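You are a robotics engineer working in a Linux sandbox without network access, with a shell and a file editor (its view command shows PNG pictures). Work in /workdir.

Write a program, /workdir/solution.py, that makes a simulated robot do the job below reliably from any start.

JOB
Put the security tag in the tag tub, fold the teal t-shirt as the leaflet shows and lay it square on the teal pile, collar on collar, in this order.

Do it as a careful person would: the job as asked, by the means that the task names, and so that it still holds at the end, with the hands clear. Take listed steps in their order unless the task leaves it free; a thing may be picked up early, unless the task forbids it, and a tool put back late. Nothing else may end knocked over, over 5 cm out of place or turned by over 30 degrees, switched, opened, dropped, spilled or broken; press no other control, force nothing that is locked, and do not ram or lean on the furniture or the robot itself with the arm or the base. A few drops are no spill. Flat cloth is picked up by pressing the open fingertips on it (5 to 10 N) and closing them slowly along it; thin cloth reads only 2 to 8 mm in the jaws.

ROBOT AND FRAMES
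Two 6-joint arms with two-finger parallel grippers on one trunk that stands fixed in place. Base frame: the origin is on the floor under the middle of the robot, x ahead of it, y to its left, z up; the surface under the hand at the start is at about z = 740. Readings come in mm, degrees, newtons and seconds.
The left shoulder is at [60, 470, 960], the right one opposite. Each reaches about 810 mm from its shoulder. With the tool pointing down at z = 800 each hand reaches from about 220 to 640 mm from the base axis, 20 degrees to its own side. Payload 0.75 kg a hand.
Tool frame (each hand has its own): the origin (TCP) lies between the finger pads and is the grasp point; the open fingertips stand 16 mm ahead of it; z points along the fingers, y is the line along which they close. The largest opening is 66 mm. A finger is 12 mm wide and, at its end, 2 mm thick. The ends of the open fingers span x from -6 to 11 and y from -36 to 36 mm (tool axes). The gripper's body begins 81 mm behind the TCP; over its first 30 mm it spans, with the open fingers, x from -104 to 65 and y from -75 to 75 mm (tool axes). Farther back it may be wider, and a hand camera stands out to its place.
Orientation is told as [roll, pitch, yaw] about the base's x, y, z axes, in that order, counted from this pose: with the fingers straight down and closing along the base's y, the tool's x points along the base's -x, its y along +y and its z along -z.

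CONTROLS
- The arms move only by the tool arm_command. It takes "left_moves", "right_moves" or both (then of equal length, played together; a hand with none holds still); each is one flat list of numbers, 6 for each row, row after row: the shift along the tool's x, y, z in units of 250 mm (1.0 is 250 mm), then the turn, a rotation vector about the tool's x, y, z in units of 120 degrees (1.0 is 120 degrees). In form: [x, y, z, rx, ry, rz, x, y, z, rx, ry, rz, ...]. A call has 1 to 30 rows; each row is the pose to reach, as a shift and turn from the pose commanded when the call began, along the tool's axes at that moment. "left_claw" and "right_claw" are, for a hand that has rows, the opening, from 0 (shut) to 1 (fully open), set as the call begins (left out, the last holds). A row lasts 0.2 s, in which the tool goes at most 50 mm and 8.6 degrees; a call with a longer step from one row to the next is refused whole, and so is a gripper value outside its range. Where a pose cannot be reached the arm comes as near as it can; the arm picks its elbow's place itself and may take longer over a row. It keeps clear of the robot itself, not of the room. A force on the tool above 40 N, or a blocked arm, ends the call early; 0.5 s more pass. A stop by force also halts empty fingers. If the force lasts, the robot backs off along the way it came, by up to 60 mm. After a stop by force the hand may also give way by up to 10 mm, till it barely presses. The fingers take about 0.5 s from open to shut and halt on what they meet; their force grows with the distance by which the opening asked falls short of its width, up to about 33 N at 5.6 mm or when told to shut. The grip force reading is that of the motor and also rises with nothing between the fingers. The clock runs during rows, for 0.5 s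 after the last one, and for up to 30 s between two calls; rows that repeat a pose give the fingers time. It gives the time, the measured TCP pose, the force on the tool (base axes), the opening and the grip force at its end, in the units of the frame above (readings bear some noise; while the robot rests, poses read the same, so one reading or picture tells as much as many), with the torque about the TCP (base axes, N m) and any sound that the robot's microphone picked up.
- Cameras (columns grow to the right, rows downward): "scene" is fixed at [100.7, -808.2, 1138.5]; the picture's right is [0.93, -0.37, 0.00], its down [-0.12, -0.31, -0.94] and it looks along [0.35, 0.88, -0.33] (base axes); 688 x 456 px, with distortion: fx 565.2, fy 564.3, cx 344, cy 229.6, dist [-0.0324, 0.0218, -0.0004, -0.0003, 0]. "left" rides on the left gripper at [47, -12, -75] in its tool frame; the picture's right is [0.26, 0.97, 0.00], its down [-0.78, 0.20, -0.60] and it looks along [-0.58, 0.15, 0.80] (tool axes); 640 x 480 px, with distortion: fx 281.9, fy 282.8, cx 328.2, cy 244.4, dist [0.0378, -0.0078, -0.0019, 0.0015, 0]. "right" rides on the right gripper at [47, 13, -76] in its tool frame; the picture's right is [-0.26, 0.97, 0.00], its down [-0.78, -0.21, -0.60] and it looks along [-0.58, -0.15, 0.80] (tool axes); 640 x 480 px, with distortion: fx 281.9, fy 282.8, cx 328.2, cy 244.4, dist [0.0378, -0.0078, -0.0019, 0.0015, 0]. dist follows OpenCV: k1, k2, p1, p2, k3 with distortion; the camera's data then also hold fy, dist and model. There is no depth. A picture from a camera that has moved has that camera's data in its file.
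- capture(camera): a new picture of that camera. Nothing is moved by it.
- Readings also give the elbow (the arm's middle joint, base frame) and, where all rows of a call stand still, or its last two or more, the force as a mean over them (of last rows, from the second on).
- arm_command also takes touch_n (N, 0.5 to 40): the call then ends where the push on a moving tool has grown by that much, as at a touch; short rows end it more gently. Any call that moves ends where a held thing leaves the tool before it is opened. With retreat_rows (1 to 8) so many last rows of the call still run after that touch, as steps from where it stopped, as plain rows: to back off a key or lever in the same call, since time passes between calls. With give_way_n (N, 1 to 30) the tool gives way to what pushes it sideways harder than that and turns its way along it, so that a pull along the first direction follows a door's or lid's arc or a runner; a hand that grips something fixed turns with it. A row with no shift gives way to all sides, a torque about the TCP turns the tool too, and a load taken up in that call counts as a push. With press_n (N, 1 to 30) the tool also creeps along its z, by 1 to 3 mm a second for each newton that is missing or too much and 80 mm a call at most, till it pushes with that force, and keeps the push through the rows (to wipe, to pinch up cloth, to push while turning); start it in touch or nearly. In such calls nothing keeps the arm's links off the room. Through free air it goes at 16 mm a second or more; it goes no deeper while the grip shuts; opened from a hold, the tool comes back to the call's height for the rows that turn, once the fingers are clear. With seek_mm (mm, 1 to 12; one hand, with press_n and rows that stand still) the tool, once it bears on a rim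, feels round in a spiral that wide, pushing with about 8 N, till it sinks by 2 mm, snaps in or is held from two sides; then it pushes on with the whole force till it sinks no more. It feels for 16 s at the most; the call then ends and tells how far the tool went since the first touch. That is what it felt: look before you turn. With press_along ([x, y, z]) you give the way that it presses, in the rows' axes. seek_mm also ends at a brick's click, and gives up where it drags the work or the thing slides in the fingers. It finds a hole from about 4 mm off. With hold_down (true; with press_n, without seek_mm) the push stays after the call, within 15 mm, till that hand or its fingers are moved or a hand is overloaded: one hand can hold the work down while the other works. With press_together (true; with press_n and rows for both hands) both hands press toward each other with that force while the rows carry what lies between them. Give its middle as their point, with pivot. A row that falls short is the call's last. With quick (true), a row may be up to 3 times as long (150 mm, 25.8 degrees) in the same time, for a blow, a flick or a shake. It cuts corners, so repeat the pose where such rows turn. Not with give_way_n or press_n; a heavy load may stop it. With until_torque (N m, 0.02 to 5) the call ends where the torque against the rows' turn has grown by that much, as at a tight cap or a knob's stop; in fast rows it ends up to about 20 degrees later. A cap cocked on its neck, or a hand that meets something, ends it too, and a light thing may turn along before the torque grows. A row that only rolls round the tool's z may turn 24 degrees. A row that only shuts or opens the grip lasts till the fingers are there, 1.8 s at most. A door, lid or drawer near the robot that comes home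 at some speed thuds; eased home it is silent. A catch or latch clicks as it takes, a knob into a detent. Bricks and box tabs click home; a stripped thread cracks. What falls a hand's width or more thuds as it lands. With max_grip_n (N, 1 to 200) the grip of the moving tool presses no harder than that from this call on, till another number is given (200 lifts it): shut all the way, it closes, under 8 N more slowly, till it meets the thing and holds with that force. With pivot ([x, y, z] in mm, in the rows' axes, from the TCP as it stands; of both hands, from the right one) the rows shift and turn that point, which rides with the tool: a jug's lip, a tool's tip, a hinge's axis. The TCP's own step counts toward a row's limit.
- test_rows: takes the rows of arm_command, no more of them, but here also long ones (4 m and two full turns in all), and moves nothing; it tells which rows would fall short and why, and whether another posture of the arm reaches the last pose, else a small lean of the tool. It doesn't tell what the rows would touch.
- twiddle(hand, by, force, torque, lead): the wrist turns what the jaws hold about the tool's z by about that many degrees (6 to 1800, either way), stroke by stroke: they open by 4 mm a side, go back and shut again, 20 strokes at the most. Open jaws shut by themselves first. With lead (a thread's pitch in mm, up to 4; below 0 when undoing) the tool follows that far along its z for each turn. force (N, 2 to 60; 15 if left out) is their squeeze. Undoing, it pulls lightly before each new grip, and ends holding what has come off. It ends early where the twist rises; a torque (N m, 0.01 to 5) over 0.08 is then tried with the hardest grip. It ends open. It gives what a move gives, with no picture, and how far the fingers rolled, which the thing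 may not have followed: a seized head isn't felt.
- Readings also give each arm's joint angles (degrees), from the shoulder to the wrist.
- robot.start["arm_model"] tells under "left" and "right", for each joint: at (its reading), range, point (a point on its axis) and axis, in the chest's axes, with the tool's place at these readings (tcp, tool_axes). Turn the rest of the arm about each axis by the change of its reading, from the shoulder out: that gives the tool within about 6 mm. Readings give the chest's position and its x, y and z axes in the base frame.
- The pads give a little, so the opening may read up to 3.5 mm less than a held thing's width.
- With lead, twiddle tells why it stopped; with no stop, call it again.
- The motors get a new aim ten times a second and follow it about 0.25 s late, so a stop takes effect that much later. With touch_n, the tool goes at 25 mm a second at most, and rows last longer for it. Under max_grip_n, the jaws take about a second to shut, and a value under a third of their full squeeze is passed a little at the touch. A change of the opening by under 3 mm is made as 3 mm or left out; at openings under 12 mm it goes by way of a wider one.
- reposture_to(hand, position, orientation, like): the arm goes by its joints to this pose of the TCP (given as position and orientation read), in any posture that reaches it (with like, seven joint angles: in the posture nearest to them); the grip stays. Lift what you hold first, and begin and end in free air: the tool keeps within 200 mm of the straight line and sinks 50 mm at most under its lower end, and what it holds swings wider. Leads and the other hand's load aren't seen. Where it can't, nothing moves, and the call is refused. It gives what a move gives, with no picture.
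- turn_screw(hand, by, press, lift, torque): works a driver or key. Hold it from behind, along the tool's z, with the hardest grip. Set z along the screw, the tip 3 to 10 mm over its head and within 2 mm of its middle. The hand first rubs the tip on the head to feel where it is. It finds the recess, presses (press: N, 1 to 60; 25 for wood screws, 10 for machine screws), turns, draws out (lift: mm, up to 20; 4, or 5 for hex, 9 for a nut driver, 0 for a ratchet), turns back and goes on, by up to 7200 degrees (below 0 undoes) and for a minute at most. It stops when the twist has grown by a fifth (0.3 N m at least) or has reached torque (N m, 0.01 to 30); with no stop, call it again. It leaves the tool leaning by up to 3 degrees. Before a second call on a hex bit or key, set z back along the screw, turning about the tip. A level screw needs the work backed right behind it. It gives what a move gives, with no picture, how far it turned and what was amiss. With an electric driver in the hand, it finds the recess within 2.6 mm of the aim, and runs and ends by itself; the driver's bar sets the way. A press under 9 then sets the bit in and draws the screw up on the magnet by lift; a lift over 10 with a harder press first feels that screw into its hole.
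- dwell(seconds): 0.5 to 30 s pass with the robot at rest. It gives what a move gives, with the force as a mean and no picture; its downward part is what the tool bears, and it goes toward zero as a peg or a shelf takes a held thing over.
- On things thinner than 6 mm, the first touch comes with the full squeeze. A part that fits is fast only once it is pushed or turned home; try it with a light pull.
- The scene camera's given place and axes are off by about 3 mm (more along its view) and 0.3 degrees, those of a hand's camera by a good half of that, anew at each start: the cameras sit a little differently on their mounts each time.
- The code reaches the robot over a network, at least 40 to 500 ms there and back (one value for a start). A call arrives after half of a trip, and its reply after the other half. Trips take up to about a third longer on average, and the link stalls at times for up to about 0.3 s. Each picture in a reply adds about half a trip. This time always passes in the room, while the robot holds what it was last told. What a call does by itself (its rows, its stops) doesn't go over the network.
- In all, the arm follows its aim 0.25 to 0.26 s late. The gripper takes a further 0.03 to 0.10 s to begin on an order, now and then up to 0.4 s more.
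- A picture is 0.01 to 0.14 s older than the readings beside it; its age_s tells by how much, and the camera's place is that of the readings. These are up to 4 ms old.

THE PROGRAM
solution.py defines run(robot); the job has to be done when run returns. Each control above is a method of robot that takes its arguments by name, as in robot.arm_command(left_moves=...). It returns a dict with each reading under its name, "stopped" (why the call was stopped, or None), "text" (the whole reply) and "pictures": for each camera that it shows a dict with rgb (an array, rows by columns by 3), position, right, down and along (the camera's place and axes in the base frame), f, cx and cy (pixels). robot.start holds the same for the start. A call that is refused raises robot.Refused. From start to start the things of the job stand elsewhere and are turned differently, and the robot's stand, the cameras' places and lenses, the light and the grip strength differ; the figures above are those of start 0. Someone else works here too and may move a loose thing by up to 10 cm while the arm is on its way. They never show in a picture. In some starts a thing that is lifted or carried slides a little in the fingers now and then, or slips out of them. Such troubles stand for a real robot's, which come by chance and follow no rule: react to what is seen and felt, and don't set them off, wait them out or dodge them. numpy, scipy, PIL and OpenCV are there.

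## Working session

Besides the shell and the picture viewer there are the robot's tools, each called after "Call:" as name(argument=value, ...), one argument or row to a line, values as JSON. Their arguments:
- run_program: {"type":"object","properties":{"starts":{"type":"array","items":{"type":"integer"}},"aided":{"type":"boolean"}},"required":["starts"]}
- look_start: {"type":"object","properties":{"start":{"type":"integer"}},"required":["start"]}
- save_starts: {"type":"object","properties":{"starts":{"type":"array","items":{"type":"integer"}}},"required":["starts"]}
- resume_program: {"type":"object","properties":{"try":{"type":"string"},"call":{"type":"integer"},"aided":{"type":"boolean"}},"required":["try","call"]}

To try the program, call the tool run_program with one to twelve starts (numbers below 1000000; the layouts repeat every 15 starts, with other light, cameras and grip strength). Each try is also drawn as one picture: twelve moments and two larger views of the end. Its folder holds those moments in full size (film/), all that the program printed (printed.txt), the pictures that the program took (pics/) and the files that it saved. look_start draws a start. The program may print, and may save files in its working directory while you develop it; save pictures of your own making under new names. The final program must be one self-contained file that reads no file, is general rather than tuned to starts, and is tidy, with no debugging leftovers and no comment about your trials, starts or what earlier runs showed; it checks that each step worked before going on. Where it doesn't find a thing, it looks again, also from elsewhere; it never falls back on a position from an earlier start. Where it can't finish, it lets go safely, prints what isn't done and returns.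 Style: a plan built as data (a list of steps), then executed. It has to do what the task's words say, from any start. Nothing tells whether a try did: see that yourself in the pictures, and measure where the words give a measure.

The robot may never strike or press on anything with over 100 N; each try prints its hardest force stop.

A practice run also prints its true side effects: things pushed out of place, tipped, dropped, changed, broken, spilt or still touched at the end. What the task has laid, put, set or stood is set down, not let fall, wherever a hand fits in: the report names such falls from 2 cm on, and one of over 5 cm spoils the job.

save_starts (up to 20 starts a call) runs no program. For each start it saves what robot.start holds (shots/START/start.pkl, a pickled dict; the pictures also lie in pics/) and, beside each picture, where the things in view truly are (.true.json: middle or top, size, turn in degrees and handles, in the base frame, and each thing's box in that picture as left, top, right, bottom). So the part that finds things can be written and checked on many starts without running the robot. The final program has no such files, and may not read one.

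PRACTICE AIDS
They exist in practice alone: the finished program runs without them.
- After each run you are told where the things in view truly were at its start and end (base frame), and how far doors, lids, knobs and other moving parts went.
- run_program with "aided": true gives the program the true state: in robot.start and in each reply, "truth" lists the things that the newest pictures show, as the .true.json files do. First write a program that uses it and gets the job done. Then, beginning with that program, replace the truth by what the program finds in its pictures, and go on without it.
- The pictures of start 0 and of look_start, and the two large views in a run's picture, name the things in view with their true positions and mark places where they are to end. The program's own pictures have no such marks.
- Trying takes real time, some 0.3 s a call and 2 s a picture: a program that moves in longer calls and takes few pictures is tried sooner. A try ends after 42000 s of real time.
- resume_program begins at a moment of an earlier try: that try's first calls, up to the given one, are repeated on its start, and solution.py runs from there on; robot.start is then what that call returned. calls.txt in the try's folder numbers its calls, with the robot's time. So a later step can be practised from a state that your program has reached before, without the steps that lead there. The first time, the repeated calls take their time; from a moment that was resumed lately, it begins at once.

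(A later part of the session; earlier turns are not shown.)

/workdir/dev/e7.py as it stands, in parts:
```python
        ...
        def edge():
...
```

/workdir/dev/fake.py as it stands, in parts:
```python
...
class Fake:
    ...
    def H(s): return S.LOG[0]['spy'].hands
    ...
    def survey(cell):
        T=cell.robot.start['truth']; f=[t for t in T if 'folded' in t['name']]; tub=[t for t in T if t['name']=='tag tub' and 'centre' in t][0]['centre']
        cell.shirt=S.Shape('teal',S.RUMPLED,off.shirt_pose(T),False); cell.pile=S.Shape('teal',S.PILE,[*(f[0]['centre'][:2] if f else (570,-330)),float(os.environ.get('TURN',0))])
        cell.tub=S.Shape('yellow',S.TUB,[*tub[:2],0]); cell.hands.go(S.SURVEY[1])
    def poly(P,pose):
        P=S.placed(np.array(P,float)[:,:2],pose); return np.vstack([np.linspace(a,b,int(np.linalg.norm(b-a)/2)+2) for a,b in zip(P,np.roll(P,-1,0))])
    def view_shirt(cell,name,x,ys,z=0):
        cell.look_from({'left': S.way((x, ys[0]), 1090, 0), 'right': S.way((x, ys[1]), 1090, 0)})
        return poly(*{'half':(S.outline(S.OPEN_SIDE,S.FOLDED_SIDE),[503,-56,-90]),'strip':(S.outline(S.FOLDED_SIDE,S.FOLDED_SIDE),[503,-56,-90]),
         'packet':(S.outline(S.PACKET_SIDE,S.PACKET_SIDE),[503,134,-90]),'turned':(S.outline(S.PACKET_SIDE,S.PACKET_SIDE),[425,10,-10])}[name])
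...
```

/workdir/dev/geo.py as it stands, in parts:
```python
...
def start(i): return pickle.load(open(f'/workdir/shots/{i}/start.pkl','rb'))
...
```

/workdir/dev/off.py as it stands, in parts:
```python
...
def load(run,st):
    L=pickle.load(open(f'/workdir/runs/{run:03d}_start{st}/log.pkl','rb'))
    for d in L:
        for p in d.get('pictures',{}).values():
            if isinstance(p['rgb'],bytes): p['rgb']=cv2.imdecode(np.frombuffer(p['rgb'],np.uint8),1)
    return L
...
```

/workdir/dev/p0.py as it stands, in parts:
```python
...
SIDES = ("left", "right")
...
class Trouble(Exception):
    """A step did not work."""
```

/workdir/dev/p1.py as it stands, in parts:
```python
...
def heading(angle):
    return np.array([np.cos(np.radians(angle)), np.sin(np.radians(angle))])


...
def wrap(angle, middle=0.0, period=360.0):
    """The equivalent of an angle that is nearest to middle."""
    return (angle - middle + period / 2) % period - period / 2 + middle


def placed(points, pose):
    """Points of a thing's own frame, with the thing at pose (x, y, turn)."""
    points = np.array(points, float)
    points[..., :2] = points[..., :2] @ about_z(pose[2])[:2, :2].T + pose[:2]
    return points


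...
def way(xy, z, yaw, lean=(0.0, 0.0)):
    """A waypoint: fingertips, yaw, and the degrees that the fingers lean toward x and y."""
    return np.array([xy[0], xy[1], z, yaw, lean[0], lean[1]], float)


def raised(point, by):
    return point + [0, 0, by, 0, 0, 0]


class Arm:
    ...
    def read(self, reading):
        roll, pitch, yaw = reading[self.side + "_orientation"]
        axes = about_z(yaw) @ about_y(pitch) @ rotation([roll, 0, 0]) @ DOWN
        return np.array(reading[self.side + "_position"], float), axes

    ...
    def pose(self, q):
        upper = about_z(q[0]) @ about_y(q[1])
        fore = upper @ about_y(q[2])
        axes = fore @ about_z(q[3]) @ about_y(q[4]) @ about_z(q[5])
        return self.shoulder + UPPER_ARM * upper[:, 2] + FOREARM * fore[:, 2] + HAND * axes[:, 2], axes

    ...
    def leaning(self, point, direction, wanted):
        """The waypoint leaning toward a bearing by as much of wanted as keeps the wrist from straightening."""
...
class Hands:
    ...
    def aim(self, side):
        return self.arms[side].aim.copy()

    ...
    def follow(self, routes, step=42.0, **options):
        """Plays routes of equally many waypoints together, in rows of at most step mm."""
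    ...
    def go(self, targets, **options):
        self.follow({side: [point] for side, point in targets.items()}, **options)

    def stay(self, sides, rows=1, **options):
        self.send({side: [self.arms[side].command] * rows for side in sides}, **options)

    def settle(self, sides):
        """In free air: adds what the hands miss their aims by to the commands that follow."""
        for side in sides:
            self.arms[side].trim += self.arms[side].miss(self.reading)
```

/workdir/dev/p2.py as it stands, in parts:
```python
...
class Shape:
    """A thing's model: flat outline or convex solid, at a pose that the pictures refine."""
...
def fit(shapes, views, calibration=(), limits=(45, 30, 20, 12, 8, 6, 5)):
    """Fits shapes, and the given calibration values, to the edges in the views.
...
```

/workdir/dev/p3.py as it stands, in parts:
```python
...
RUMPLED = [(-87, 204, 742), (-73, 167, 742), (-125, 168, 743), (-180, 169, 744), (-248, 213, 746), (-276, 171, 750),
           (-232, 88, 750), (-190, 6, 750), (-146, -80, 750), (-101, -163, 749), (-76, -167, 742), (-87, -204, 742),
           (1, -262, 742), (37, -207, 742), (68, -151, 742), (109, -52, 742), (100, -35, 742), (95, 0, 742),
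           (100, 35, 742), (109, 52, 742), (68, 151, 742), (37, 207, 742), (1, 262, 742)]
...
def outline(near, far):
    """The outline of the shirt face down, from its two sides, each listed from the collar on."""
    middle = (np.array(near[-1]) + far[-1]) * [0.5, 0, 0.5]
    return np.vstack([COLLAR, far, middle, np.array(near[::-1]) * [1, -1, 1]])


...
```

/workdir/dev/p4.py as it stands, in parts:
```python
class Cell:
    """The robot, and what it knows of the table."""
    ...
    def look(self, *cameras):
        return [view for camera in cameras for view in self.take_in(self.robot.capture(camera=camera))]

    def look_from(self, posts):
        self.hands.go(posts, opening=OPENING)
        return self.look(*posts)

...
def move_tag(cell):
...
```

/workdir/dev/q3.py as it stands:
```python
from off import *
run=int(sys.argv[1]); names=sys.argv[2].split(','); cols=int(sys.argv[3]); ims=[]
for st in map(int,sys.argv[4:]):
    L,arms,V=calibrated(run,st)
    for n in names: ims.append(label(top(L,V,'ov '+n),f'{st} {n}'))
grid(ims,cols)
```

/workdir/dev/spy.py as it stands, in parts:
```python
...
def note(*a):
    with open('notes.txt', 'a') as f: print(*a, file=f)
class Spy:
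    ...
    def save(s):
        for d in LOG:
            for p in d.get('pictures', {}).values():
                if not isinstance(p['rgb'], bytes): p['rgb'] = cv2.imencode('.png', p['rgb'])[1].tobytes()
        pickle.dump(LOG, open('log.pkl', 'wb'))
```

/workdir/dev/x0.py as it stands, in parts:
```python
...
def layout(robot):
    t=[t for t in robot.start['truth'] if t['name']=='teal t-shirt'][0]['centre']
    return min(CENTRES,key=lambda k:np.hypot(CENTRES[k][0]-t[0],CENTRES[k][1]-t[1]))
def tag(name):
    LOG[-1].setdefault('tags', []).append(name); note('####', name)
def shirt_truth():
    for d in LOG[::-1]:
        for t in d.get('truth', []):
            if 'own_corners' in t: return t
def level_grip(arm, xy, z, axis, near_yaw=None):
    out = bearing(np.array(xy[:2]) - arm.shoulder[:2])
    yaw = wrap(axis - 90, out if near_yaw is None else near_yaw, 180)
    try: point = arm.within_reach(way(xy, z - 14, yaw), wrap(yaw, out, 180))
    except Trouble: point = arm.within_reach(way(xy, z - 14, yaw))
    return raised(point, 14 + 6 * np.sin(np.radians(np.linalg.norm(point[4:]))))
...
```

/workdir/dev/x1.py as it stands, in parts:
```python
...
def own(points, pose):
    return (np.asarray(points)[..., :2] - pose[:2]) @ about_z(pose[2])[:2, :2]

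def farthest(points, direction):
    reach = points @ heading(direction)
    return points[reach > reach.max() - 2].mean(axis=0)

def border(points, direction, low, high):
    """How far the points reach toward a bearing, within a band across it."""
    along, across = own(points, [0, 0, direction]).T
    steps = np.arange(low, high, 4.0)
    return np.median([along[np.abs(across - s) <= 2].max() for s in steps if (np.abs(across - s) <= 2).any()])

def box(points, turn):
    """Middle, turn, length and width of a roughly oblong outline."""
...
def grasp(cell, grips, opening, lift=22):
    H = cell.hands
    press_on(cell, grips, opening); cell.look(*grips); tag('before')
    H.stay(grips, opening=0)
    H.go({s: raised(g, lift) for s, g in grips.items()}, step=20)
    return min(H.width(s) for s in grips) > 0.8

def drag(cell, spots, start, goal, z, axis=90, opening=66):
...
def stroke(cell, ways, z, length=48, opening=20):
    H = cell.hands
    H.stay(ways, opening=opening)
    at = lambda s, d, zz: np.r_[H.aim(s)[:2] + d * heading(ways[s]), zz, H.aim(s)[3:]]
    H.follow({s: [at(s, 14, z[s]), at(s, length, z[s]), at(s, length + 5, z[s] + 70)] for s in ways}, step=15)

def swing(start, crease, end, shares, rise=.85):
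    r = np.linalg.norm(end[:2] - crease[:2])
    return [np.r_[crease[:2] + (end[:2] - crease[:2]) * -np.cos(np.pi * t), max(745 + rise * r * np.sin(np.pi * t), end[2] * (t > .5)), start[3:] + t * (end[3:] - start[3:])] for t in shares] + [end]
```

View /workdir/dev/z.png

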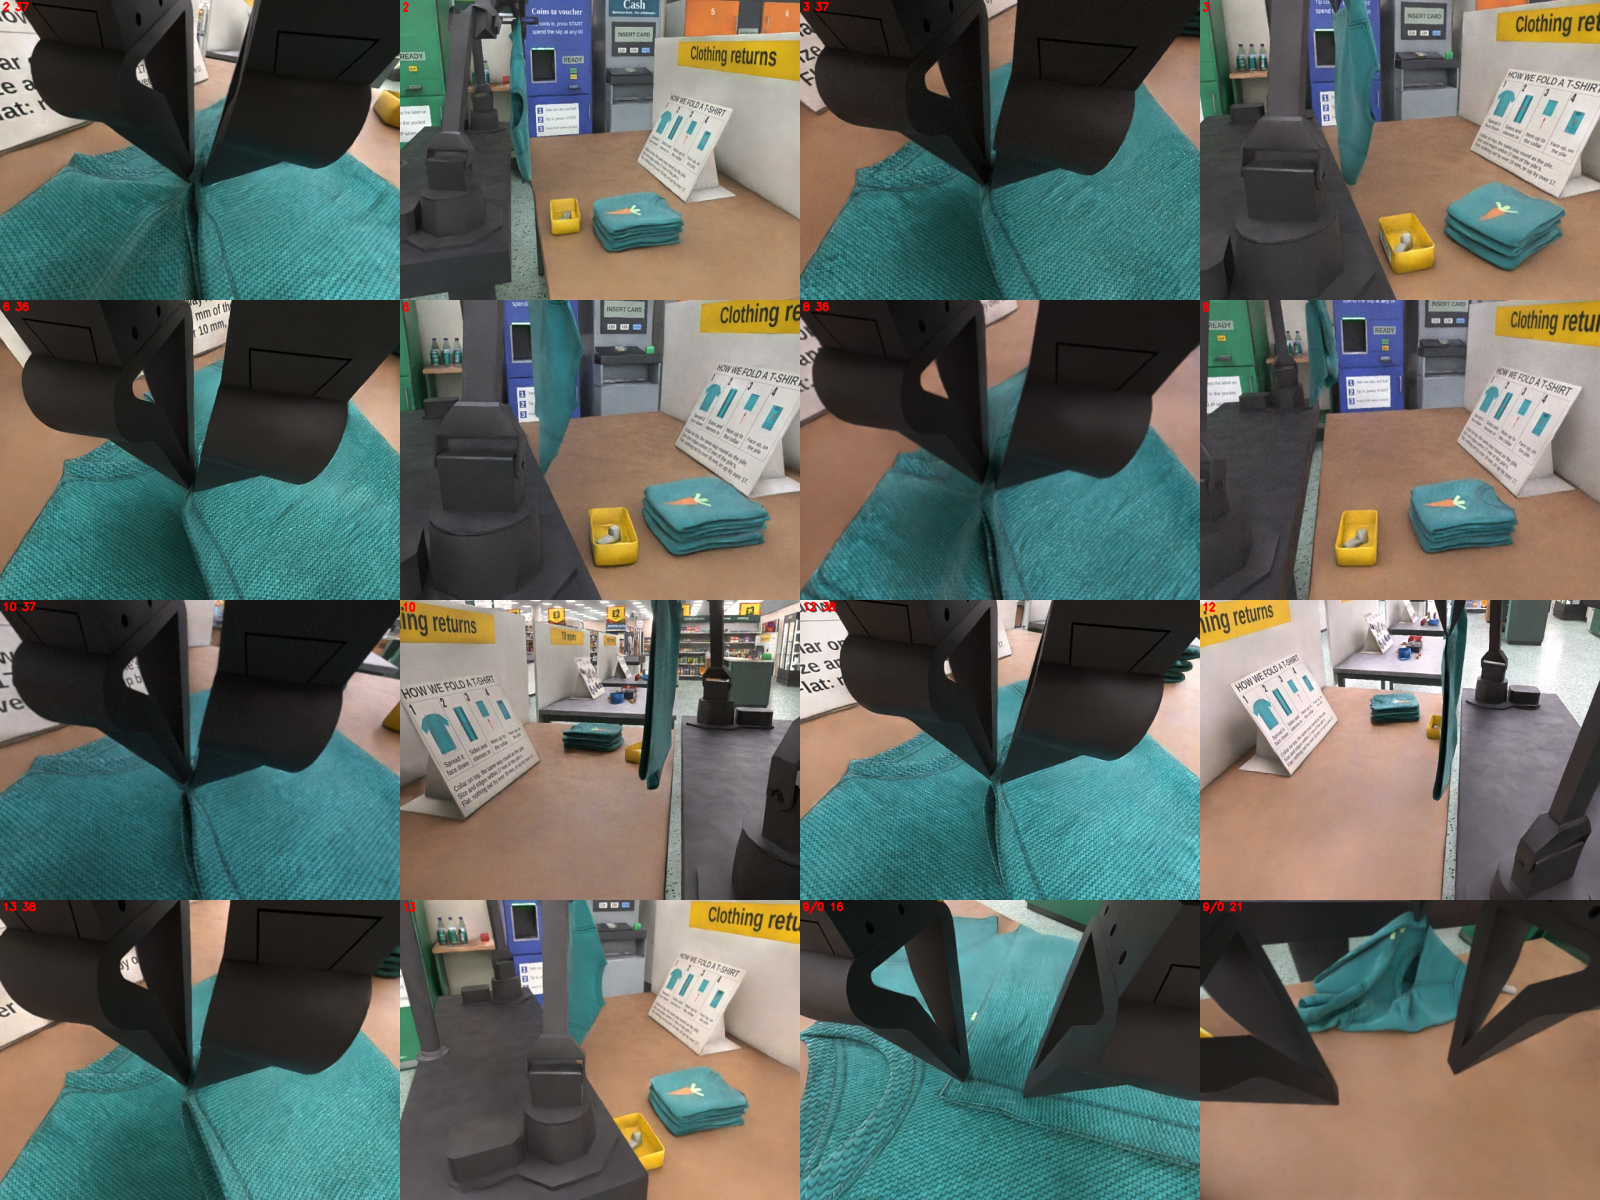

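```bash
cd /workdir/dev && cat > s2.py <<'E'
import pickle,sys,numpy as np
np.set_printoptions(precision=0,suppress=True,linewidth=200)
for run,sts in ((6,(0,1,2,3,5,6,7,8,10,12,13)),(7,(0,1,2,3,5,6,8,9,10,11,12,13))):
  for st in sts:
    L=pickle.load(open(f'/workdir/runs/{run:03d}_start{st}/log.pkl','rb'))
    T=lambda d:[t for t in d.get('truth',[]) if 'own_corners' in t]
    t0=T(L[0])[0]
    for i,d in enumerate(L):
        if d['call']=='arm_command' and d['args'].get('left_claw')==0 and d['args'].get('right_claw')==0:
            for e in L[i+1:i+5]:
                if e['call']=='capture' and T(e):
                    t=T(e)[0]; print(run,st,'g',L[i+1].get('left_grip_width'),'corner',np.array(t['own_corners'][1])-t0['own_corners'][1],'neck',np.array(t['neck'])-t0['neck'],'ltip',np.array(t['own_corners'][3])-t0['own_corners'][3]); break
            break
E
python3 s2.py; sed -n 110,135p e6.py; ls ../start0/pics; python3 - <<'E'
import json
for st in range(15):
    T=json.load(open(f'/workdir/shots/{st}/pics/000_scene.true.json'))['things']
    print(st,[(t['name'][:8],t.get('centre'),t.get('size')) for t in T if 'leaf' in t['name']])
E
```

```text
6 0 g 2.9 corner [-13.   0.  18.] neck [ 5. -6.  0.] ltip [ 9. -2.  0.]
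6 2 g 6.4 corner [-18. -13.  15.] neck [-17. -22.   0.] ltip [ 27. -17.   2.]
6 3 g 2.4 corner [-11.  -5.  28.] neck [ 2. -5.  0.] ltip [ 6. -1.  0.]
6 5 g 2.7 corner [-11.  -4.  28.] neck [ 2. -5.  0.] ltip [ 5. -2.  0.]
6 6 g 2.2 corner [-12.  -3.  25.] neck [  7. -12.   0.] ltip [15. -6.  1.]
6 7 g 0.0 corner [-5. -5. -1.] neck [ 3. -7.  0.] ltip [ 9. -3.  0.]
6 8 g 6.3 corner [-20. -11.  30.] neck [-22. -10.   0.] ltip [ 28. -14.   0.]
6 10 g 3.6 corner [-15. -11.  14.] neck [ 10. -12.   0.] ltip [20. -5.  0.]
6 12 g 4.1 corner [-13. -11.  24.] neck [ 12. -12.   0.] ltip [22. -6.  0.]
6 13 g 2.9 corner [-8. -6. 39.] neck [  7. -12.   0.] ltip [17. -6.  0.]
7 0 g 4.4 corner [ -8. -11.   4.] neck [ 1. -5.  0.] ltip [15. -7.  0.]
7 1 g 3.2 corner [-15.  -4.   8.] neck [-7. -4.  0.] ltip [ 5. -6.  0.]
7 2 g 4.2 corner [ -6. -11.   6.] neck [  3. -17.   0.] ltip [ 20. -13.   0.]
7 5 g 2.4 corner [-17.  -1.   6.] neck [-1. -9.  0.] ltip [15. -9.  0.]
7 6 g 4.2 corner [ -2. -13.  12.] neck [ 1. -4.  0.] ltip [17. -6.  0.]
7 8 g 4.5 corner [ -2. -15.  10.] neck [ -1. -15.   0.] ltip [ 21. -11.   1.]
7 10 g 3.8 corner [ -6. -18.   1.] neck [ -6. -18.   0.] ltip [15. -9.  0.]
7 11 g 4.0 corner [ -3. -14.  12.] neck [-1. -8.  0.] ltip [16. -7.  1.]
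7 12 g 4.4 corner [ -4. -11.   9.] neck [  4. -16.   0.] ltip [ 22. -11.   0.]
        k = layout(robot); sleeve, side, slack, high, hem_opening, route = VARS[k]; note('VAR', k, VARS[k])
        survey(cell)
        for attempt in range(3):
            try: move_tag(cell); break
            except Trouble as e:
                note('TROUBLE', e); H.go({h: raised(H.aim(h), 100) for h in SIDES}, opening=66)
                views = overview(cell); cell.tag = find_tag(views)
                if cell.tag.pose[1] < 60: break
        note('#### hang')
        def first():
            P = cell.shirt.pose; at = lambda *p: placed(p, P)
            return {'right': seam_grip(R, at(1, -262), at(68, -151), at(-40, -200), *sleeve, 744, 140),
                    'left': seam_grip(L, at(26, 26), at(-101, -163), at(-100, 0), *side, 0, 748, -30)}
        P0 = cell.shirt.pose.copy()
        g = pinch(cell, first, cell.views[-2:], WIDTH - 2, 10)
        P = cell.shirt.pose
        ur, vr = (about_z(-P[2])[:2, :2] @ (g['right'][:2] - P[:2])) * [1, -1]
        ul, vl = -335 + side[0], 168 - side[1]
        yr, yl = g['right'][3] - 90 - P[2], 0
        ys = -150 + 109 - ur; dy = ur - ul - slack; hang = 262 + vr - 10
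        def both(x, z, share=1, lean=0): return {'right': way((x, ys), z, g['right'][3] + share * (yr - g['right'][3])), 'left': way((x, ys + dy), z - (vr - 10 - vl), g['left'][3] + share * (yl - g['left'][3]), (lean, 0))}
        def route_of(*pts): return {h: [p[h] for p in pts] for h in SIDES}
        H.follow(route_of(both(420, 1050, .6), both(220, 740 + hang + 25)))
        H.settle(SIDES); cell.look('scene')
        H.follow(route_of(both(220, 740 + hang + 3), both(305, 740 + hang - 22), both(430, 740 + hang - 145), both(600, 740 + hang - 325, 1, 15), both(605, 740 + vr - 100, 1, 15)), step=28)
        seen = cell.look('scene', 'left', 'right')
000_left.json
000_left.png
000_right.json
000_right.png
000_scene.json
000_scene.png
0 []
1 [('folding ', [762.0, -4.0, 873.0], [420.0, 193.0, 265.0])]
2 []
3 []
4 []
5 [('folding ', [738.0, -92.0, 873.0], [420.0, 193.0, 265.0])]
6 []
7 []
8 []
9 []
10 []
11 []
12 []
13 [('folding ', [766.0, 49.0, 873.0], [420.0, 193.0, 265.0])]
14 [('folding ', [742.0, 157.0, 873.0], [420.0, 193.0, 265.0])]
```

```bash
cd /workdir/dev && python3 - <<'E'
import pickle
s=pickle.load(open('/workdir/shots/0/start.pkl','rb'))
for j in s['arm_model']['left']['joints'] if 'joints' in s['arm_model']['left'] else s['arm_model']['left']: print(j)
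E
cat fake.py; python3 q3.py 9 drag 4 0 1 2 5 6 9 12 13
```

```text
at
range
point
axis
slides
tcp
tool_axes
"""kinematic stand-in for dry runs"""
import sys,pickle,numpy as np,importlib.util,os,time
spec=importlib.util.spec_from_file_location('sol','/workdir/solution.py'); S=importlib.util.module_from_spec(spec); spec.loader.exec_module(S)
sys.path.insert(0,'/workdir/dev'); import off
from scipy.spatial.transform import Rotation as Rot
class Fake:
    class Refused(Exception): pass
    def __init__(s,st):
        s.n=st; s.start=pickle.load(open(f'/workdir/shots/{st}/start.pkl','rb')); s.start['truth']=off.truth(st); s.pics=s.start['pictures']
        s.st={k:v for k,v in s.start.items() if k not in('pictures',)}; s.st.update(stopped=None,text=''); s.arms={h:S.Arm(h,s.start) for h in S.SIDES}; s.bad=set()
    def say(s,*a):
        key=a[:2]+(len(S.LOG),)
        if key not in s.bad: s.bad.add(key); print('  call',len(S.LOG),*a)
    def arm_command(s,**kw):
        for h,a in s.arms.items():
            if h+'_moves' not in kw: continue
            rows=np.array(kw[h+'_moves']).reshape(-1,6); p0,R0=a.command; lp,lR=p0,R0
            for r in rows:
                p=p0+R0@r[:3]*250; R=R0@S.rotation(r[3:]*120)
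                d,t=np.linalg.norm(p-lp),np.linalg.norm(S.rotation_vector(R@lR.T))
                if d>50 or t>8.6: s.say('STEP',h,d,t,p)
                q=a.joints(p,R)
                if q[1]>81 or q[4]>125 or q[4]<12 or abs(q[3])>95 or q[2]<16 or abs(q[5])>172: s.say('JOINT',h,q.round(),p.round())
                for c in ([x,y,z] for x in(-104,65) for y in(-75,75) for z in(-81,-111)):
                    w=p+R@c
                    if w[2]<745 or (w[0]<150 and w[2]<840): s.say('BODY',h,w.round(),p.round())
                lp,lR=p,R
            a.command=(p,R); p,R=a.pose(a.joints(p,R)-S.JOINT_FRICTION*s.H().arms[h].play)
            s.st[h+'_position']=list(p); s.st[h+'_orientation']=list(Rot.from_matrix(R@S.DOWN).as_euler('xyz',degrees=True))
            if h+'_claw' in kw: s.st[h+'_grip_width']=max(3.5,kw[h+'_claw']*66)
        s.st['time']+=len(rows)*.2+.8
        return dict(s.st)
    def H(s): return S.LOG[0]['spy'].hands
    def capture(s,camera):
        return dict(text='',pictures={},truth=[dict(name='x',neck=[508,-136,742],own_corners=[[340,294,742]])]) if 0 else dict(text="",pictures={},truth=s.start["truth"])
if __name__=='__main__':
    init=S.Spy.__init__
    def i2(s,r): init(s,r); S.LOG[0]['spy']=s
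    S.Spy.__init__=i2; S.Spy.save=lambda s:None; S.fit=lambda *a,**k:None
    os.makedirs('/tmp/fk',exist_ok=True); os.chdir('/tmp/fk')
    PILES={2:(570,-330,0),}
    def survey(cell):
        T=cell.robot.start['truth']; f=[t for t in T if 'folded' in t['name']]; tub=[t for t in T if t['name']=='tag tub' and 'centre' in t][0]['centre']
        cell.shirt=S.Shape('teal',S.RUMPLED,off.shirt_pose(T),False); cell.pile=S.Shape('teal',S.PILE,[*(f[0]['centre'][:2] if f else (570,-330)),float(os.environ.get('TURN',0))])
        cell.tub=S.Shape('yellow',S.TUB,[*tub[:2],0]); cell.hands.go(S.SURVEY[1])
    def poly(P,pose):
        P=S.placed(np.array(P,float)[:,:2],pose); return np.vstack([np.linspace(a,b,int(np.linalg.norm(b-a)/2)+2) for a,b in zip(P,np.roll(P,-1,0))])
    def view_shirt(cell,name,x,ys,z=0):
        cell.look_from({'left': S.way((x, ys[0]), 1090, 0), 'right': S.way((x, ys[1]), 1090, 0)})
        return poly(*{'half':(S.outline(S.OPEN_SIDE,S.FOLDED_SIDE),[503,-56,-90]),'strip':(S.outline(S.FOLDED_SIDE,S.FOLDED_SIDE),[503,-56,-90]),
         'packet':(S.outline(S.PACKET_SIDE,S.PACKET_SIDE),[503,134,-90]),'turned':(S.outline(S.PACKET_SIDE,S.PACKET_SIDE),[425,10,-10])}[name])
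    S.view_shirt=view_shirt
    S.survey=survey; S.move_tag=lambda c:None
    for st in sys.argv[1:]:
        open('notes.txt','w'); S.LOG.clear(); t=time.time(); S.run(Fake(int(st))); n=open('notes.txt').read().splitlines(); print(st,'cpu',round(time.time()-t,1),[l for l in n if 'TROUBLE' in l],[l for l in n if ' t=' in l][-1][:14])
```

View /workdir/dev/z.png

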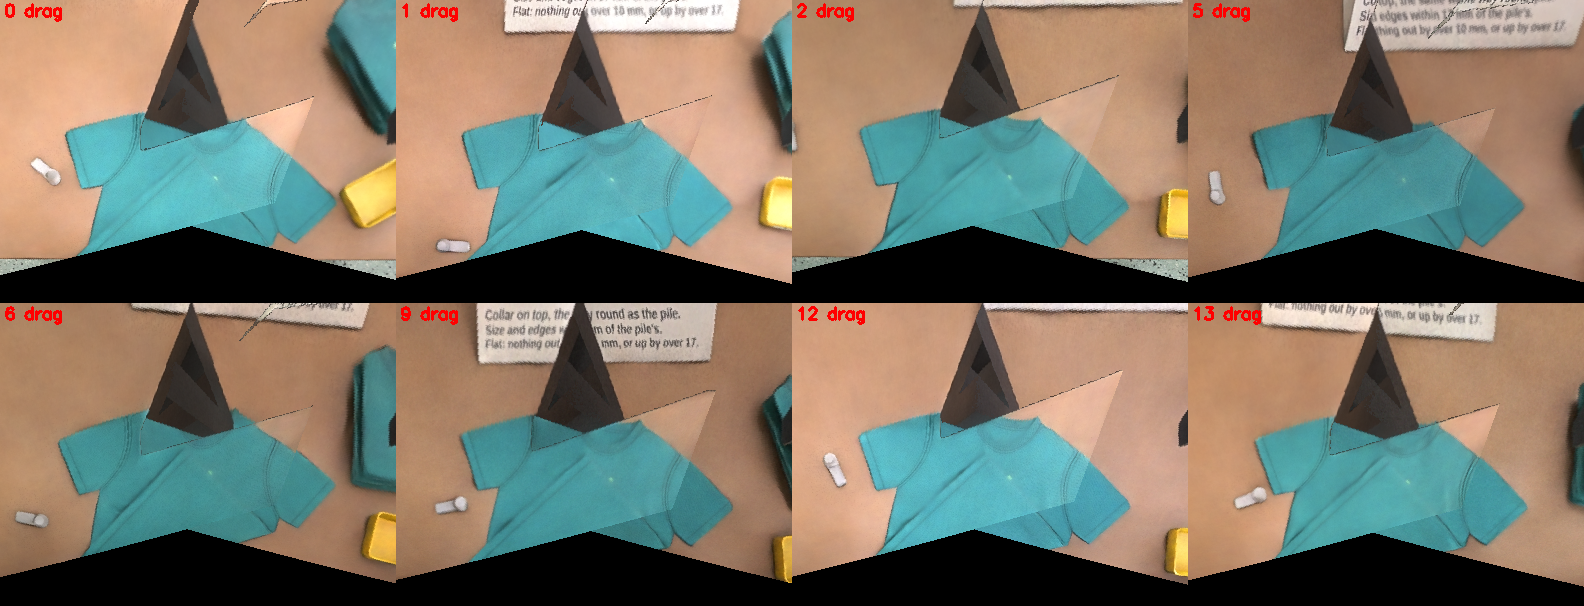

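```bash
cd /workdir/dev && python3 - <<'E'
import pickle
s=pickle.load(open('/workdir/shots/0/start.pkl','rb'))
print(s['arm_model']['left']['range'], s['arm_model']['left']['at'])
E
cat b.sh
cat > e9.py <<'E'
# tension, corner (inward, opening), corner turn, shoulder (v, opening), hem width, hem grip (opening, tilt), packet grip (opening, tilt)
VARS={0:(0,(-90,36),-190,(90,40),160,(40,0),(66,0)),1:(8,(-90,36),-190,(90,40),160,(56,0),(50,15)),2:(-10,(-79,40),-190,(90,40),175,(40,0),(50,0)),
      3:(0,(-79,40),-150,(90,32),160,(48,12),(66,15)),4:(8,(-100,32),-150,(90,48),175,(56,0),(66,0)),5:(0,(-100,36),-220,(100,40),160,(40,0),(50,0)),
      6:(-10,(-90,36),-220,(100,32),160,(56,0),(66,15)),7:(0,(-90,32),-190,(80,40),185,(48,0),(50,15)),8:(16,(-79,36),-190,(90,40),160,(48,12),(66,0)),
      9:(0,(-90,40),-150,(90,48),150,(48,0),(50,0)),12:(8,(-90,36),-190,(100,40),150,(40,0),(66,15)),13:(-10,(-90,36),-190,(90,40),175,(48,12),(50,15))}
def straddle(arm, edge, inward, opening, z, near_yaw, outside=7):
    return level_grip(arm, edge[:2] + (opening / 2 - outside) * heading(inward), z, inward, near_yaw)
def run(robot):
    robot = Spy(robot); cell = Cell(robot); H = robot.hands = cell.hands; L, R = cell.arms['left'], cell.arms['right']
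    try:
        k = layout(robot); tension, (ci, co), cturn, (sv, so), hemw, (ho, ht), (po, pt) = VARS[k]; note('VAR', k, VARS[k])
        survey(cell); note('   pile', cell.pile.pose)
        try: move_tag(cell)
        except Trouble as e: note('TROUBLE', e); H.go({h: raised(H.aim(h), 100) for h in SIDES}, opening=66)
        Q = np.array([392., -28, -40])
        drag(cell, {'right': (-60, -110), 'left': (-60, 130)}, cell.shirt.pose.copy(), Q, 745, 0)
        views = cell.look_from({'left': way((290, 300), 1000, 0), 'right': way((440, -70), 1000, 45)}); tag('ov drag')
        shirt = Shape('teal', RUMPLED, Q, False); fit([shirt], views, limits=(40, 30, 20, 12, 8, 5)); P = shirt.pose
        top = Shape('teal', RUMPLED[14:], P, False); fit([top], views, limits=(12, 8, 5)); low = Shape('teal', RUMPLED[1:8], P, False); fit([low], views, limits=(15, 12, 8, 5))
        note('   shirt', P, shirt.support, 'top', top.pose, top.support, 'low', low.pose, low.support, placed((-248, 213), low.pose), shirt_truth()['own_corners'][0])
        su = 109 - (sv - 52) * 41 / 99
        grips = {'right': straddle(R, placed((su, sv), top.pose), top.pose[2] + 195, so, 742, 60), 'left': straddle(L, placed((-248, 213), low.pose), low.pose[2] + ci, co, 742, 135, 5)}
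        if not grasp(cell, grips, {'right': so, 'left': co}): raise Trouble('first')
        ur, vr = su - (so - 7) * .97, sv - (so - 7) * .26; ul, vl = -335 + (co - 5) * .6, 167 - (co - 5) * .8
        ys = -160 + 109 - ur; dy = ur - ul + tension; hang = 262 + vr; up = vl - vr; xe = 250; yl = grips['left'][3] + cturn
        def both(x, z): return {'right': way((x, ys), z, 12), 'left': way((x, ys + dy), z + up, yl)}
        def route_of(*pts): return {h: [p[h] for p in pts] for h in SIDES}
        x0 = xe + hang + 25
        H.follow(route_of({'right': way((480, -50), 870, 45), 'left': way((390, 260), 890, yl - cturn * .6)}, {'right': way((500, -80), 1000, 25), 'left': way((470, 255), 1040, yl - cturn * .2)}, both(540, 740 + hang + 25), both(x0, 740 + hang + 25)), step=35)
        H.settle(SIDES); cell.look('scene', 'left', 'right'); tag('hang')
        H.follow(route_of(both(x0, 740 + hang + 5), both(x0 - 60, 740 + hang - 22), both(xe + 130, 740 + 150), both(xe + 25, 740 + 42)), step=22)
        cell.look('scene'); tag('laid')
        P = np.array([xe + 94., -160 + 109, -90.]); crease = placed((ul, -hemw / 2), P); r = vl - hemw / 2
        end = way(crease + [r - 8, 0], 754, yl)
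        H.follow({'right': [way((xe + 10, ys), 768, 12), way((xe + 6, ys), 758, 12), way((xe + 6, ys), 758, 12)], 'left': [way(crease + [-5, tension], 740 + r + 4, yl), way(crease + [r / 2, tension / 2], 740 + r * .8, yl), end]}, step=15)
        cell.look('scene'); tag('near down')
        stroke(cell, {'left': wrap(yl + 90, 20, 180), 'right': -78}, {'left': 749, 'right': 750})
        pts = view_shirt(cell, 'half', 260, (230, -90))
        p = own(pts, P); near = [border(p, -90, 20, 70), border(p, -90, -310, -260)]; note('   near', near)
        near = [border(p, -90, -70, -20), border(p, -90, 260, 310)][::1] if 0 else [-np.min(p[(p[:, 0] > a) & (p[:, 0] < b), 1]) for a, b in ((20, 60), (-310, -260))]; note('   near', near)
        turn = -np.degrees(np.arctan2((near[0] - 94) - (near[1] - hemw / 2), 330)); P = np.r_[placed((0, 94 - near[0]), P), P[2] + turn]; p = own(pts, P)
        tip, corner = farthest(p, 85), farthest(p, 135); neck, hem = p[:, 0].max(), -border(p, 180, -80, 80); note('   half', P, 'tip', tip, 'corner', corner, 'neck', neck, 'hem', hem)
        hold = np.array([corner[0] + 20, np.max(p[np.abs(p[:, 0] - corner[0] - 20) < 6, 1])]); tip = tip + 8 * heading(-59)
        grips = {'right': straddle(R, placed(tip, P), P[2] + 235, 40, 742, 55), 'left': straddle(L, placed(hold, P), P[2] - 90, 40, 742, -90)}
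        if not grasp(cell, grips, 40): raise Trouble('far side')
        routes = {}
        for h, (u, v), z, turn in (('right', tip + 33 * heading(235), 758, 70), ('left', hold - [0, 33], 754, 0)):
            vc = 94 + (hemw / 2 - 94) * (92 - u) / 427; r = v - vc
            end = way(placed((u - (5 if h == 'left' else 0), vc - r + 8), P), z, grips[h][3] + turn); routes[h] = swing(grips[h], placed((u, vc), P), end, (.2, .35, .5, .65, .8, .9))
        H.follow({h: r[:3] for h, r in routes.items()}, step=20); cell.look('scene'); tag('far up')
        H.follow({h: r[3:] for h, r in routes.items()}, step=20)
        stroke(cell, {'left': P[2] - 90, 'right': P[2] - 55}, {'left': 750, 'right': 753}, 42)
        pts = view_shirt(cell, 'strip', 270, (230, -90), 748)
        P, length, widths = box(pts, P[2]); note('   strip', P, length, widths); p = own(pts, P)
        hem, neck = -border(p, 180, -25, 25), p[:, 0].max(); d = heading(P[2]); hold = ho - 7
        g = way(placed((hem - 7 + ho / 2, 0), P), 746, P[2] + 90, ht * d)
        if not grasp(cell, {'left': g}, ho, 15): raise Trouble('hem')
        pull = 130; shift = -(pull + ho / 2) * d; start = g - np.r_[pull * d, 0, 0, 0, 0]
        H.go({'left': raised(start, 15)}, step=22); cell.look('scene'); tag('pulled')
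        crease = placed((neck - 225, 0), P) + shift; r = neck - 225 - hem - hold
        end = way(crease + (r - 15) * d, 770, g[3]); pts = swing(start, crease, end, (.15, .3, .4, .5, .6, .7, .8, .9))
        H.follow({'left': pts[:4]}, step=25); cell.look('scene', 'right'); tag('hem up')
        H.follow({'left': pts[4:]}, step=20); cell.look('scene'); tag('hem down')
        stroke(cell, {'left': P[2]}, {'left': 763}, hold + 12, 24)
        pts = view_shirt(cell, 'packet', 290, (260, -40), 752)
        P, length, widths = box(pts, P[2]); note('   packet', P, length, widths)
        H.go({'right': way((380, -250), 1070, 0)})
        Q = np.array([375., -65, -75])
        drag(cell, {'left': (-40, 0)}, P, Q, 753, 0)
        pts = view_shirt(cell, 'turned', 300, (130, -160), 752)
        P, length, widths = box(pts, Q[2]); note('   packet', P, length, widths); d = heading(P[2])
        H.go({'left': way((330, 330), 900, -90, (0, -40))})
        g = way(placed((-length / 2 - 7 + po / 2, 0), P), 742, P[2] + 90)
        if not grasp(cell, {'right': g}, po, 30): raise Trouble('packet')
        H.follow({'right': [way(g[:2] + 25 * d, 840, g[3]), way(g[:2] + 150 * d, 960, g[3]), way(g[:2] + 160 * d, 1070, g[3])]}, step=25)
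        cell.look('scene'); tag('packet up')
        pile = cell.pile.pose; yaw = g[3] + pile[2] - P[2] - 180; hold = po - 7 - 10; hang = length + 8 - hold
        def at(u, up, lean): return R.leaning(way(placed((u, 0), pile), 802 + up, yaw), pile[2], lean)
        H.follow({'right': [way((480, -200), 1070, yaw), at(135, hang + 30, 0)]}, step=30); H.settle(['right']); cell.look('scene'); tag('over pile')
        H.follow({'right': [at(135, hang + 5, 0), at(85, hang - 22, 10), at(-115 + hold + 55, 80, 20), at(-115 + hold + 10, 36, 30)]}, step=18); cell.look('scene'); tag('on pile')
        H.stay(['right'], opening=50)
        H.follow({'right': [at(-115 + hold - 30, 40, 30), at(-115 + hold - 55, 48, 30), at(-115 + hold - 55, 130, 10)]}, step=20)
        H.go({'right': way(placed((-100, 0), pile), 1080, pile[2])}, opening=66); cell.look('right', 'scene'); tag('ov end')
        H.go({'right': way(placed((0, 200), pile), 900, pile[2] - 90)}); cell.look('right'); tag('side')
    except Trouble as e: note('TROUBLE', e)
    except robot.Refused as e: note('REFUSED', e)
    finally: robot.save()
E
python3 - <<'E'
s=open('/workdir/dev/fake.py').read()
a=s.index("        return poly(*{"); b=s.index("    S.view_shirt=")
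s=s[:a]+"""        return poly(*{'half':(S.outline(S.FOLDED_SIDE,S.OPEN_SIDE),[344,-51,-90]),'strip':(S.outline(S.FOLDED_SIDE,S.FOLDED_SIDE),[344,-51,-90]),
         'packet':(S.outline(S.PACKET_SIDE,S.PACKET_SIDE),[344,99,-90]),'turned':(S.outline(S.PACKET_SIDE,S.PACKET_SIDE),[375,-65,-75])}[name])
"""+s[b:]
open('/workdir/dev/fake.py','w').write(s)
E
./b.sh e9; python3 fake.py 0 9 12
```

```text
[[-175.0, 175.0], [-104.0, 70.0], [0.0, 0.0], [2.0, 178.0], [-175.0, 175.0], [-105.0, 126.0], [-175.0, 175.0]] [34.62, 0.58, 0.0, 96.73, -0.02, 83.91, 34.43]
#!/bin/sh
cd /workdir/dev; cat p[0-9].py spy.py x[0-9].py $1.py > ../solution.py
  call 10 JOINT left [ -34.   29.  115.   -0.   37. -175.] [327. 288. 787.]
  call 11 JOINT left [ -34.   33.  115.   -0.   33. -175.] [327. 288. 764.]
  call 12 JOINT left [ -34.   36.  115.   -0.   30. -175.] [327. 288. 748.]
  call 15 JOINT left [ -34.   36.  115.   -0.   30. -175.] [327. 288. 748.]
  call 16 JOINT left [ -34.   33.  115.   -0.   32. -175.] [329. 287. 761.]
0 cpu 1.1 []  90 t=143.6 w=
  call 10 JOINT left [ -35.   29.  115.   -0.   37. -175.] [326. 287. 787.]
  call 11 JOINT left [ -35.   33.  115.   -0.   33. -175.] [326. 287. 764.]
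  call 12 JOINT left [ -35.   36.  115.   -0.   30. -175.] [326. 287. 748.]
  call 15 JOINT left [ -35.   36.  115.   -0.   30. -175.] [326. 287. 748.]
  call 16 JOINT left [ -35.   33.  115.   -0.   32. -175.] [328. 286. 761.]
9 cpu 0.9 []  90 t=140.0 w=
  call 10 JOINT left [ -34.   29.  115.   -0.   37. -175.] [327. 288. 787.]
  call 11 JOINT left [ -34.   33.  115.   -0.   33. -175.] [327. 288. 764.]
  call 12 JOINT left [ -34.   36.  115.   -0.   30. -175.] [327. 288. 748.]
  call 15 JOINT left [ -34.   36.  115.   -0.   30. -175.] [327. 288. 748.]
  call 16 JOINT left [ -34.   33.  115.   -0.   33. -175.] [329. 287. 764.]
12 cpu 1.0 []  90 t=141.8 w=
```

```bash
cd /workdir/dev && python3 - <<'E'
s=open('e9.py').read()
a=s.index('VARS={'); b=s.index('def straddle')
s=s[:a]+"""VARS={0:(0,(-100,36,4),-175,(90,40),160,(40,0),(66,0)),1:(8,(-100,36,4),-175,(90,40),160,(56,0),(50,15)),2:(-10,(-100,40,4),-175,(90,40),175,(40,0),(50,0)),
      3:(0,(-112,36,10),-130,(90,32),160,(48,12),(66,15)),4:(8,(-100,32,4),-140,(90,48),175,(56,0),(66,0)),5:(0,(-100,36,0),-215,(100,40),160,(40,0),(50,0)),
      6:(-10,(-100,36,4),-215,(100,32),160,(56,0),(66,15)),7:(0,(-100,32,0),-175,(80,40),185,(48,0),(50,15)),8:(16,(-100,36,4),-175,(90,40),160,(48,12),(66,0)),
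      9:(0,(-112,40,10),-165,(90,48),150,(48,0),(50,0)),12:(8,(-100,36,4),-175,(100,40),150,(40,0),(66,15)),13:(-10,(-112,32,10),-165,(90,40),175,(48,12),(50,15))}
"""+s[b:]
s=s.replace('tension, (ci, co), cturn','tension, (ci, co, side), cturn').replace("straddle(L, placed((-248, 213), low.pose), low.pose[2] + ci, co, 742, 135, 5)","straddle(L, placed(np.array([-248, 213]) + side * heading(-34), low.pose), min(low.pose[2] + ci, -140), co, 742, 125, 5)")
s=s.replace("ul, vl = -335 + (co - 5) * .6, 167 - (co - 5) * .8","ul, vl = -335 + (co - 5) * heading(ci + 124)[0], 167 - side - (co - 5) * heading(ci + 124)[1]")
s=s.replace("Q = np.array([392., -28, -40])","Q = np.array([392., -26, -42])")
s=s.replace("""near = [border(p, -90, 20, 70), border(p, -90, -310, -260)]; note('   near', near)
        near = [border(p, -90, -70, -20), border(p, -90, 260, 310)][::1] if 0 else [-np.min""","near = [-np.min")
open('e9.py','w').write(s)
E
./b.sh e9; python3 fake.py 0 3 5 9 12; grep -E " t=" /tmp/fk/notes.txt | cut -c1-80 | sed -n 16,70p
```

```text
0 cpu 1.0 []  90 t=143.0 w=
3 cpu 1.0 []  90 t=139.4 w=
5 cpu 1.1 []  91 t=143.6 w=
9 cpu 1.0 []  90 t=139.6 w=
12 cpu 1.0 []  90 t=141.4 w=
 10 t=22.2 w=0 r n=18 at=[513.6  -5.4 758.9  63.    8.3  16.4] miss=[-0. -0.  5.
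 11 t=23.6 w=0 l n=3 at=[340.9 286.4 739.  128.    0.    0. ] miss=[ 0.1 -0.  -0
 11 t=23.6 w=0 r n=3 at=[513.5  -5.5 731.9  63.    8.3  16.3] miss=[ 0.  0. -0.]
 12 t=24.6 w=0 l n=1 at=[340.9 286.4 736.  128.   -0.   -0. ] miss=[ 0. -0.  3.]
 12 t=24.6 w=0 r n=1 at=[513.5  -5.4 726.9  63.    8.3  16.3] miss=[0. 0. 5.] F=
 15 t=25.6 w=0 l n=1 at=[340.9 286.4 736.  128.   -0.   -0. ] miss=[ 0. -0.  3.]
 15 t=25.6 w=0 r n=1 at=[513.5  -5.4 726.9  63.    8.3  16.3] miss=[0. 0. 5.] F=
 16 t=27.0 w=0 l n=3 at=[340.9 286.4 761.  128.   -0.   -0. ] miss=[ 0.1 -0.1  3
 16 t=27.0 w=0 r n=3 at=[513.5  -5.5 760.9  63.    8.3  16.3] miss=[0.1 0.1 5. ]
 17 t=33.2 w=0 l n=27 at=[ 628.3  263.7 1174.4  -47.    40.2  -14.6] miss=[ 0.1 
 17 t=33.2 w=0 r n=27 at=[ 628.5 -108.1 1113.4   12.    41.4   26.4] miss=[-0. -
 21 t=39.2 w=0 l n=26 at=[275.  263.7 841.  -47.   -0.   -0. ] miss=[-0.  0. -0.
 21 t=39.2 w=0 r n=26 at=[ 274.9 -108.2  782.    12.     0.    -0. ] miss=[0.1 0
 23 t=41.8 w=0 l n=9 at=[336.4 255.7 754.  -47.   -0.   -0. ] miss=[-0.  0. -0.]
 23 t=41.8 w=0 r n=9 at=[ 255.9 -108.2  758.    12.     0.    -0. ] miss=[0.1 0.
 25 t=42.8 w=0 l n=1 at=[336.4 255.7 754.  -47.   -0.   -0. ] miss=[-0.  0. -0.]
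 25 t=42.8 w=0 r n=1 at=[ 255.9 -108.2  758.    12.     0.    -0. ] miss=[0.1 0.
 26 t=45.6 w=1 l n=10 at=[375.2 291.8 819.  -47.   -0.   -0. ] miss=[-0.  0. -0.
 26 t=45.6 w=1 r n=10 at=[ 266.9 -160.   820.    12.     0.    -0. ] miss=[0.1 0
 27 t=48.0 w=1 l n=8 at=[ 260.  230. 1090.    0.   -0.   -0.] miss=[-0.  0. -0.]
 27 t=48.0 w=1 r n=8 at=[ 259.9  -90.1 1090.     0.     0.    -0. ] miss=[0.1 0.
 30 t=51.4 w=1 l n=13 at=[499.3 262.8 762.  -86.7  -0.   -0. ] miss=[-0.  0. -0.
 30 t=51.4 w=1 r n=13 at=[587.5 -49.6 764.8  58.3  14.8  23.9] miss=[0.1 0.1 0. 
 31 t=52.8 w=1 l n=3 at=[499.3 262.8 734.7 -86.7   0.    0. ] miss=[-0.  0.  0.]
 31 t=52.8 w=1 r n=3 at=[587.6 -49.5 732.8  58.3  14.8  23.9] miss=[ 0.  0. -0.]
 32 t=53.8 w=1 l n=1 at=[499.3 262.7 729.7 -86.7  -0.   -0. ] miss=[-0.1  0.   5
 32 t=53.8 w=1 r n=1 at=[587.7 -49.5 727.8  58.3  14.8  23.9] miss=[-0. -0.  5.]
 35 t=54.8 w=1 l n=1 at=[499.3 262.7 729.7 -86.7  -0.   -0. ] miss=[-0.1  0.   5
 35 t=54.8 w=1 r n=1 at=[587.7 -49.5 727.8  58.3  14.8  23.9] miss=[-0. -0.  5.]
 36 t=56.2 w=1 l n=3 at=[499.2 262.8 759.  -86.7  -0.   -0. ] miss=[ 0. -0.  5.]
 36 t=56.2 w=1 r n=3 at=[587.6 -49.5 761.8  58.3  14.8  23.9] miss=[0. 0. 5.] F=
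 37 t=59.0 w=1 l n=10 at=[402.7 257.2 798.5 -86.7  -0.   -0. ] miss=[ 0. -0.  5.
 37 t=59.0 w=1 r n=10 at=[433.9 -46.9 849.6  93.3   7.4  12. ] miss=[0. 0. 5.] F
 39 t=61.8 w=1 l n=10 at=[333.9 258.2 749.  -86.7  -0.   -0. ] miss=[-0.1  0.   
 39 t=61.8 w=1 r n=10 at=[305.1 -54.3 753.  128.3   0.   -0. ] miss=[-0. -0.  5.
 40 t=62.8 w=1 l n=1 at=[333.9 258.2 749.  -86.7  -0.   -0. ] miss=[-0.1  0.   5
 40 t=62.8 w=1 r n=1 at=[305.1 -54.3 753.  128.3   0.   -0. ] miss=[-0. -0.  5.]
 41 t=65.6 w=1 l n=10 at=[286.9 255.6 815.  -86.7  -0.   -0. ] miss=[ 0.1 -0.1  
 41 t=65.6 w=1 r n=10 at=[268.2 -83.5 818.  128.3   0.   -0. ] miss=[0.  0.1 5. 
 42 t=70.0 w=1 l n=18 at=[ 270.  230. 1085.   -0.    0.    0.] miss=[-0. -0.  5.
 42 t=70.0 w=1 r n=18 at=[ 270.  -90. 1085.   -0.   -0.    0.] miss=[0. 0. 5.] F
 45 t=72.6 w=1 l n=9 at=[344.1 271.  761.   -0.   -0.   -0. ] miss=[-0.1  0.   5
 46 t=73.8 w=1 l n=2 at=[343.9 271.  742.7   0.    0.    0. ] miss=[ 0.1 -0.  -0
 47 t=74.8 w=1 l n=1 at=[344.  271.  739.4  -0.   -0.   -0. ] miss=[ 0.  -0.   3
 49 t=75.8 w=1 l n=1 at=[344.  271.  739.4  -0.   -0.   -0. ] miss=[ 0.  -0.   3
 50 t=77.0 w=1 l n=2 at=[343.9 271.1 757.7  -0.   -0.   -0. ] miss=[ 0.1 -0.1  3
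 51 t=79.2 w=1 l n=7 at=[343.9 401.  757.7  -0.   -0.   -0. ] miss=[ 0.1 -0.   3
 53 t=82.2 w=1 l n=11 at=[343.9 215.  887.1  -0.   -0.   -0. ] miss=[ 0.1 -0.   
 56 t=85.4 w=1 l n=12 at=[344.   44.  766.7  -0.   -0.   -0. ] miss=[ 0.  -0.   
 58 t=86.4 w=1 l n=1 at=[344.   44.  766.7  -0.   -0.   -0. ] miss=[ 0.  -0.   3
 59 t=89.2 w=1 l n=10 at=[343.9  -5.9 829.7  -0.   -0.   -0. ] miss=[ 0.1 -0.1  
 60 t=92.0 w=1 l n=10 at=[ 289.9  260.1 1086.7   -0.     0.     0. ] miss=[ 0.1 
 60 t=92.0 w=1 r n=10 at=[ 290.   -40.  1085.    -0.     0.9    1.6] miss=[0. 0.
 63 t=94.0 w=1 r n=6 at=[ 380. -250. 1065.   -0.   -0.    0.] miss=[ 0. -0.  5.]
 64 t=96.6 w=1 l n=9 at=[344.  149.  769.7  -0.   -0.   -0. ] miss=[ 0.  -0.   3
```

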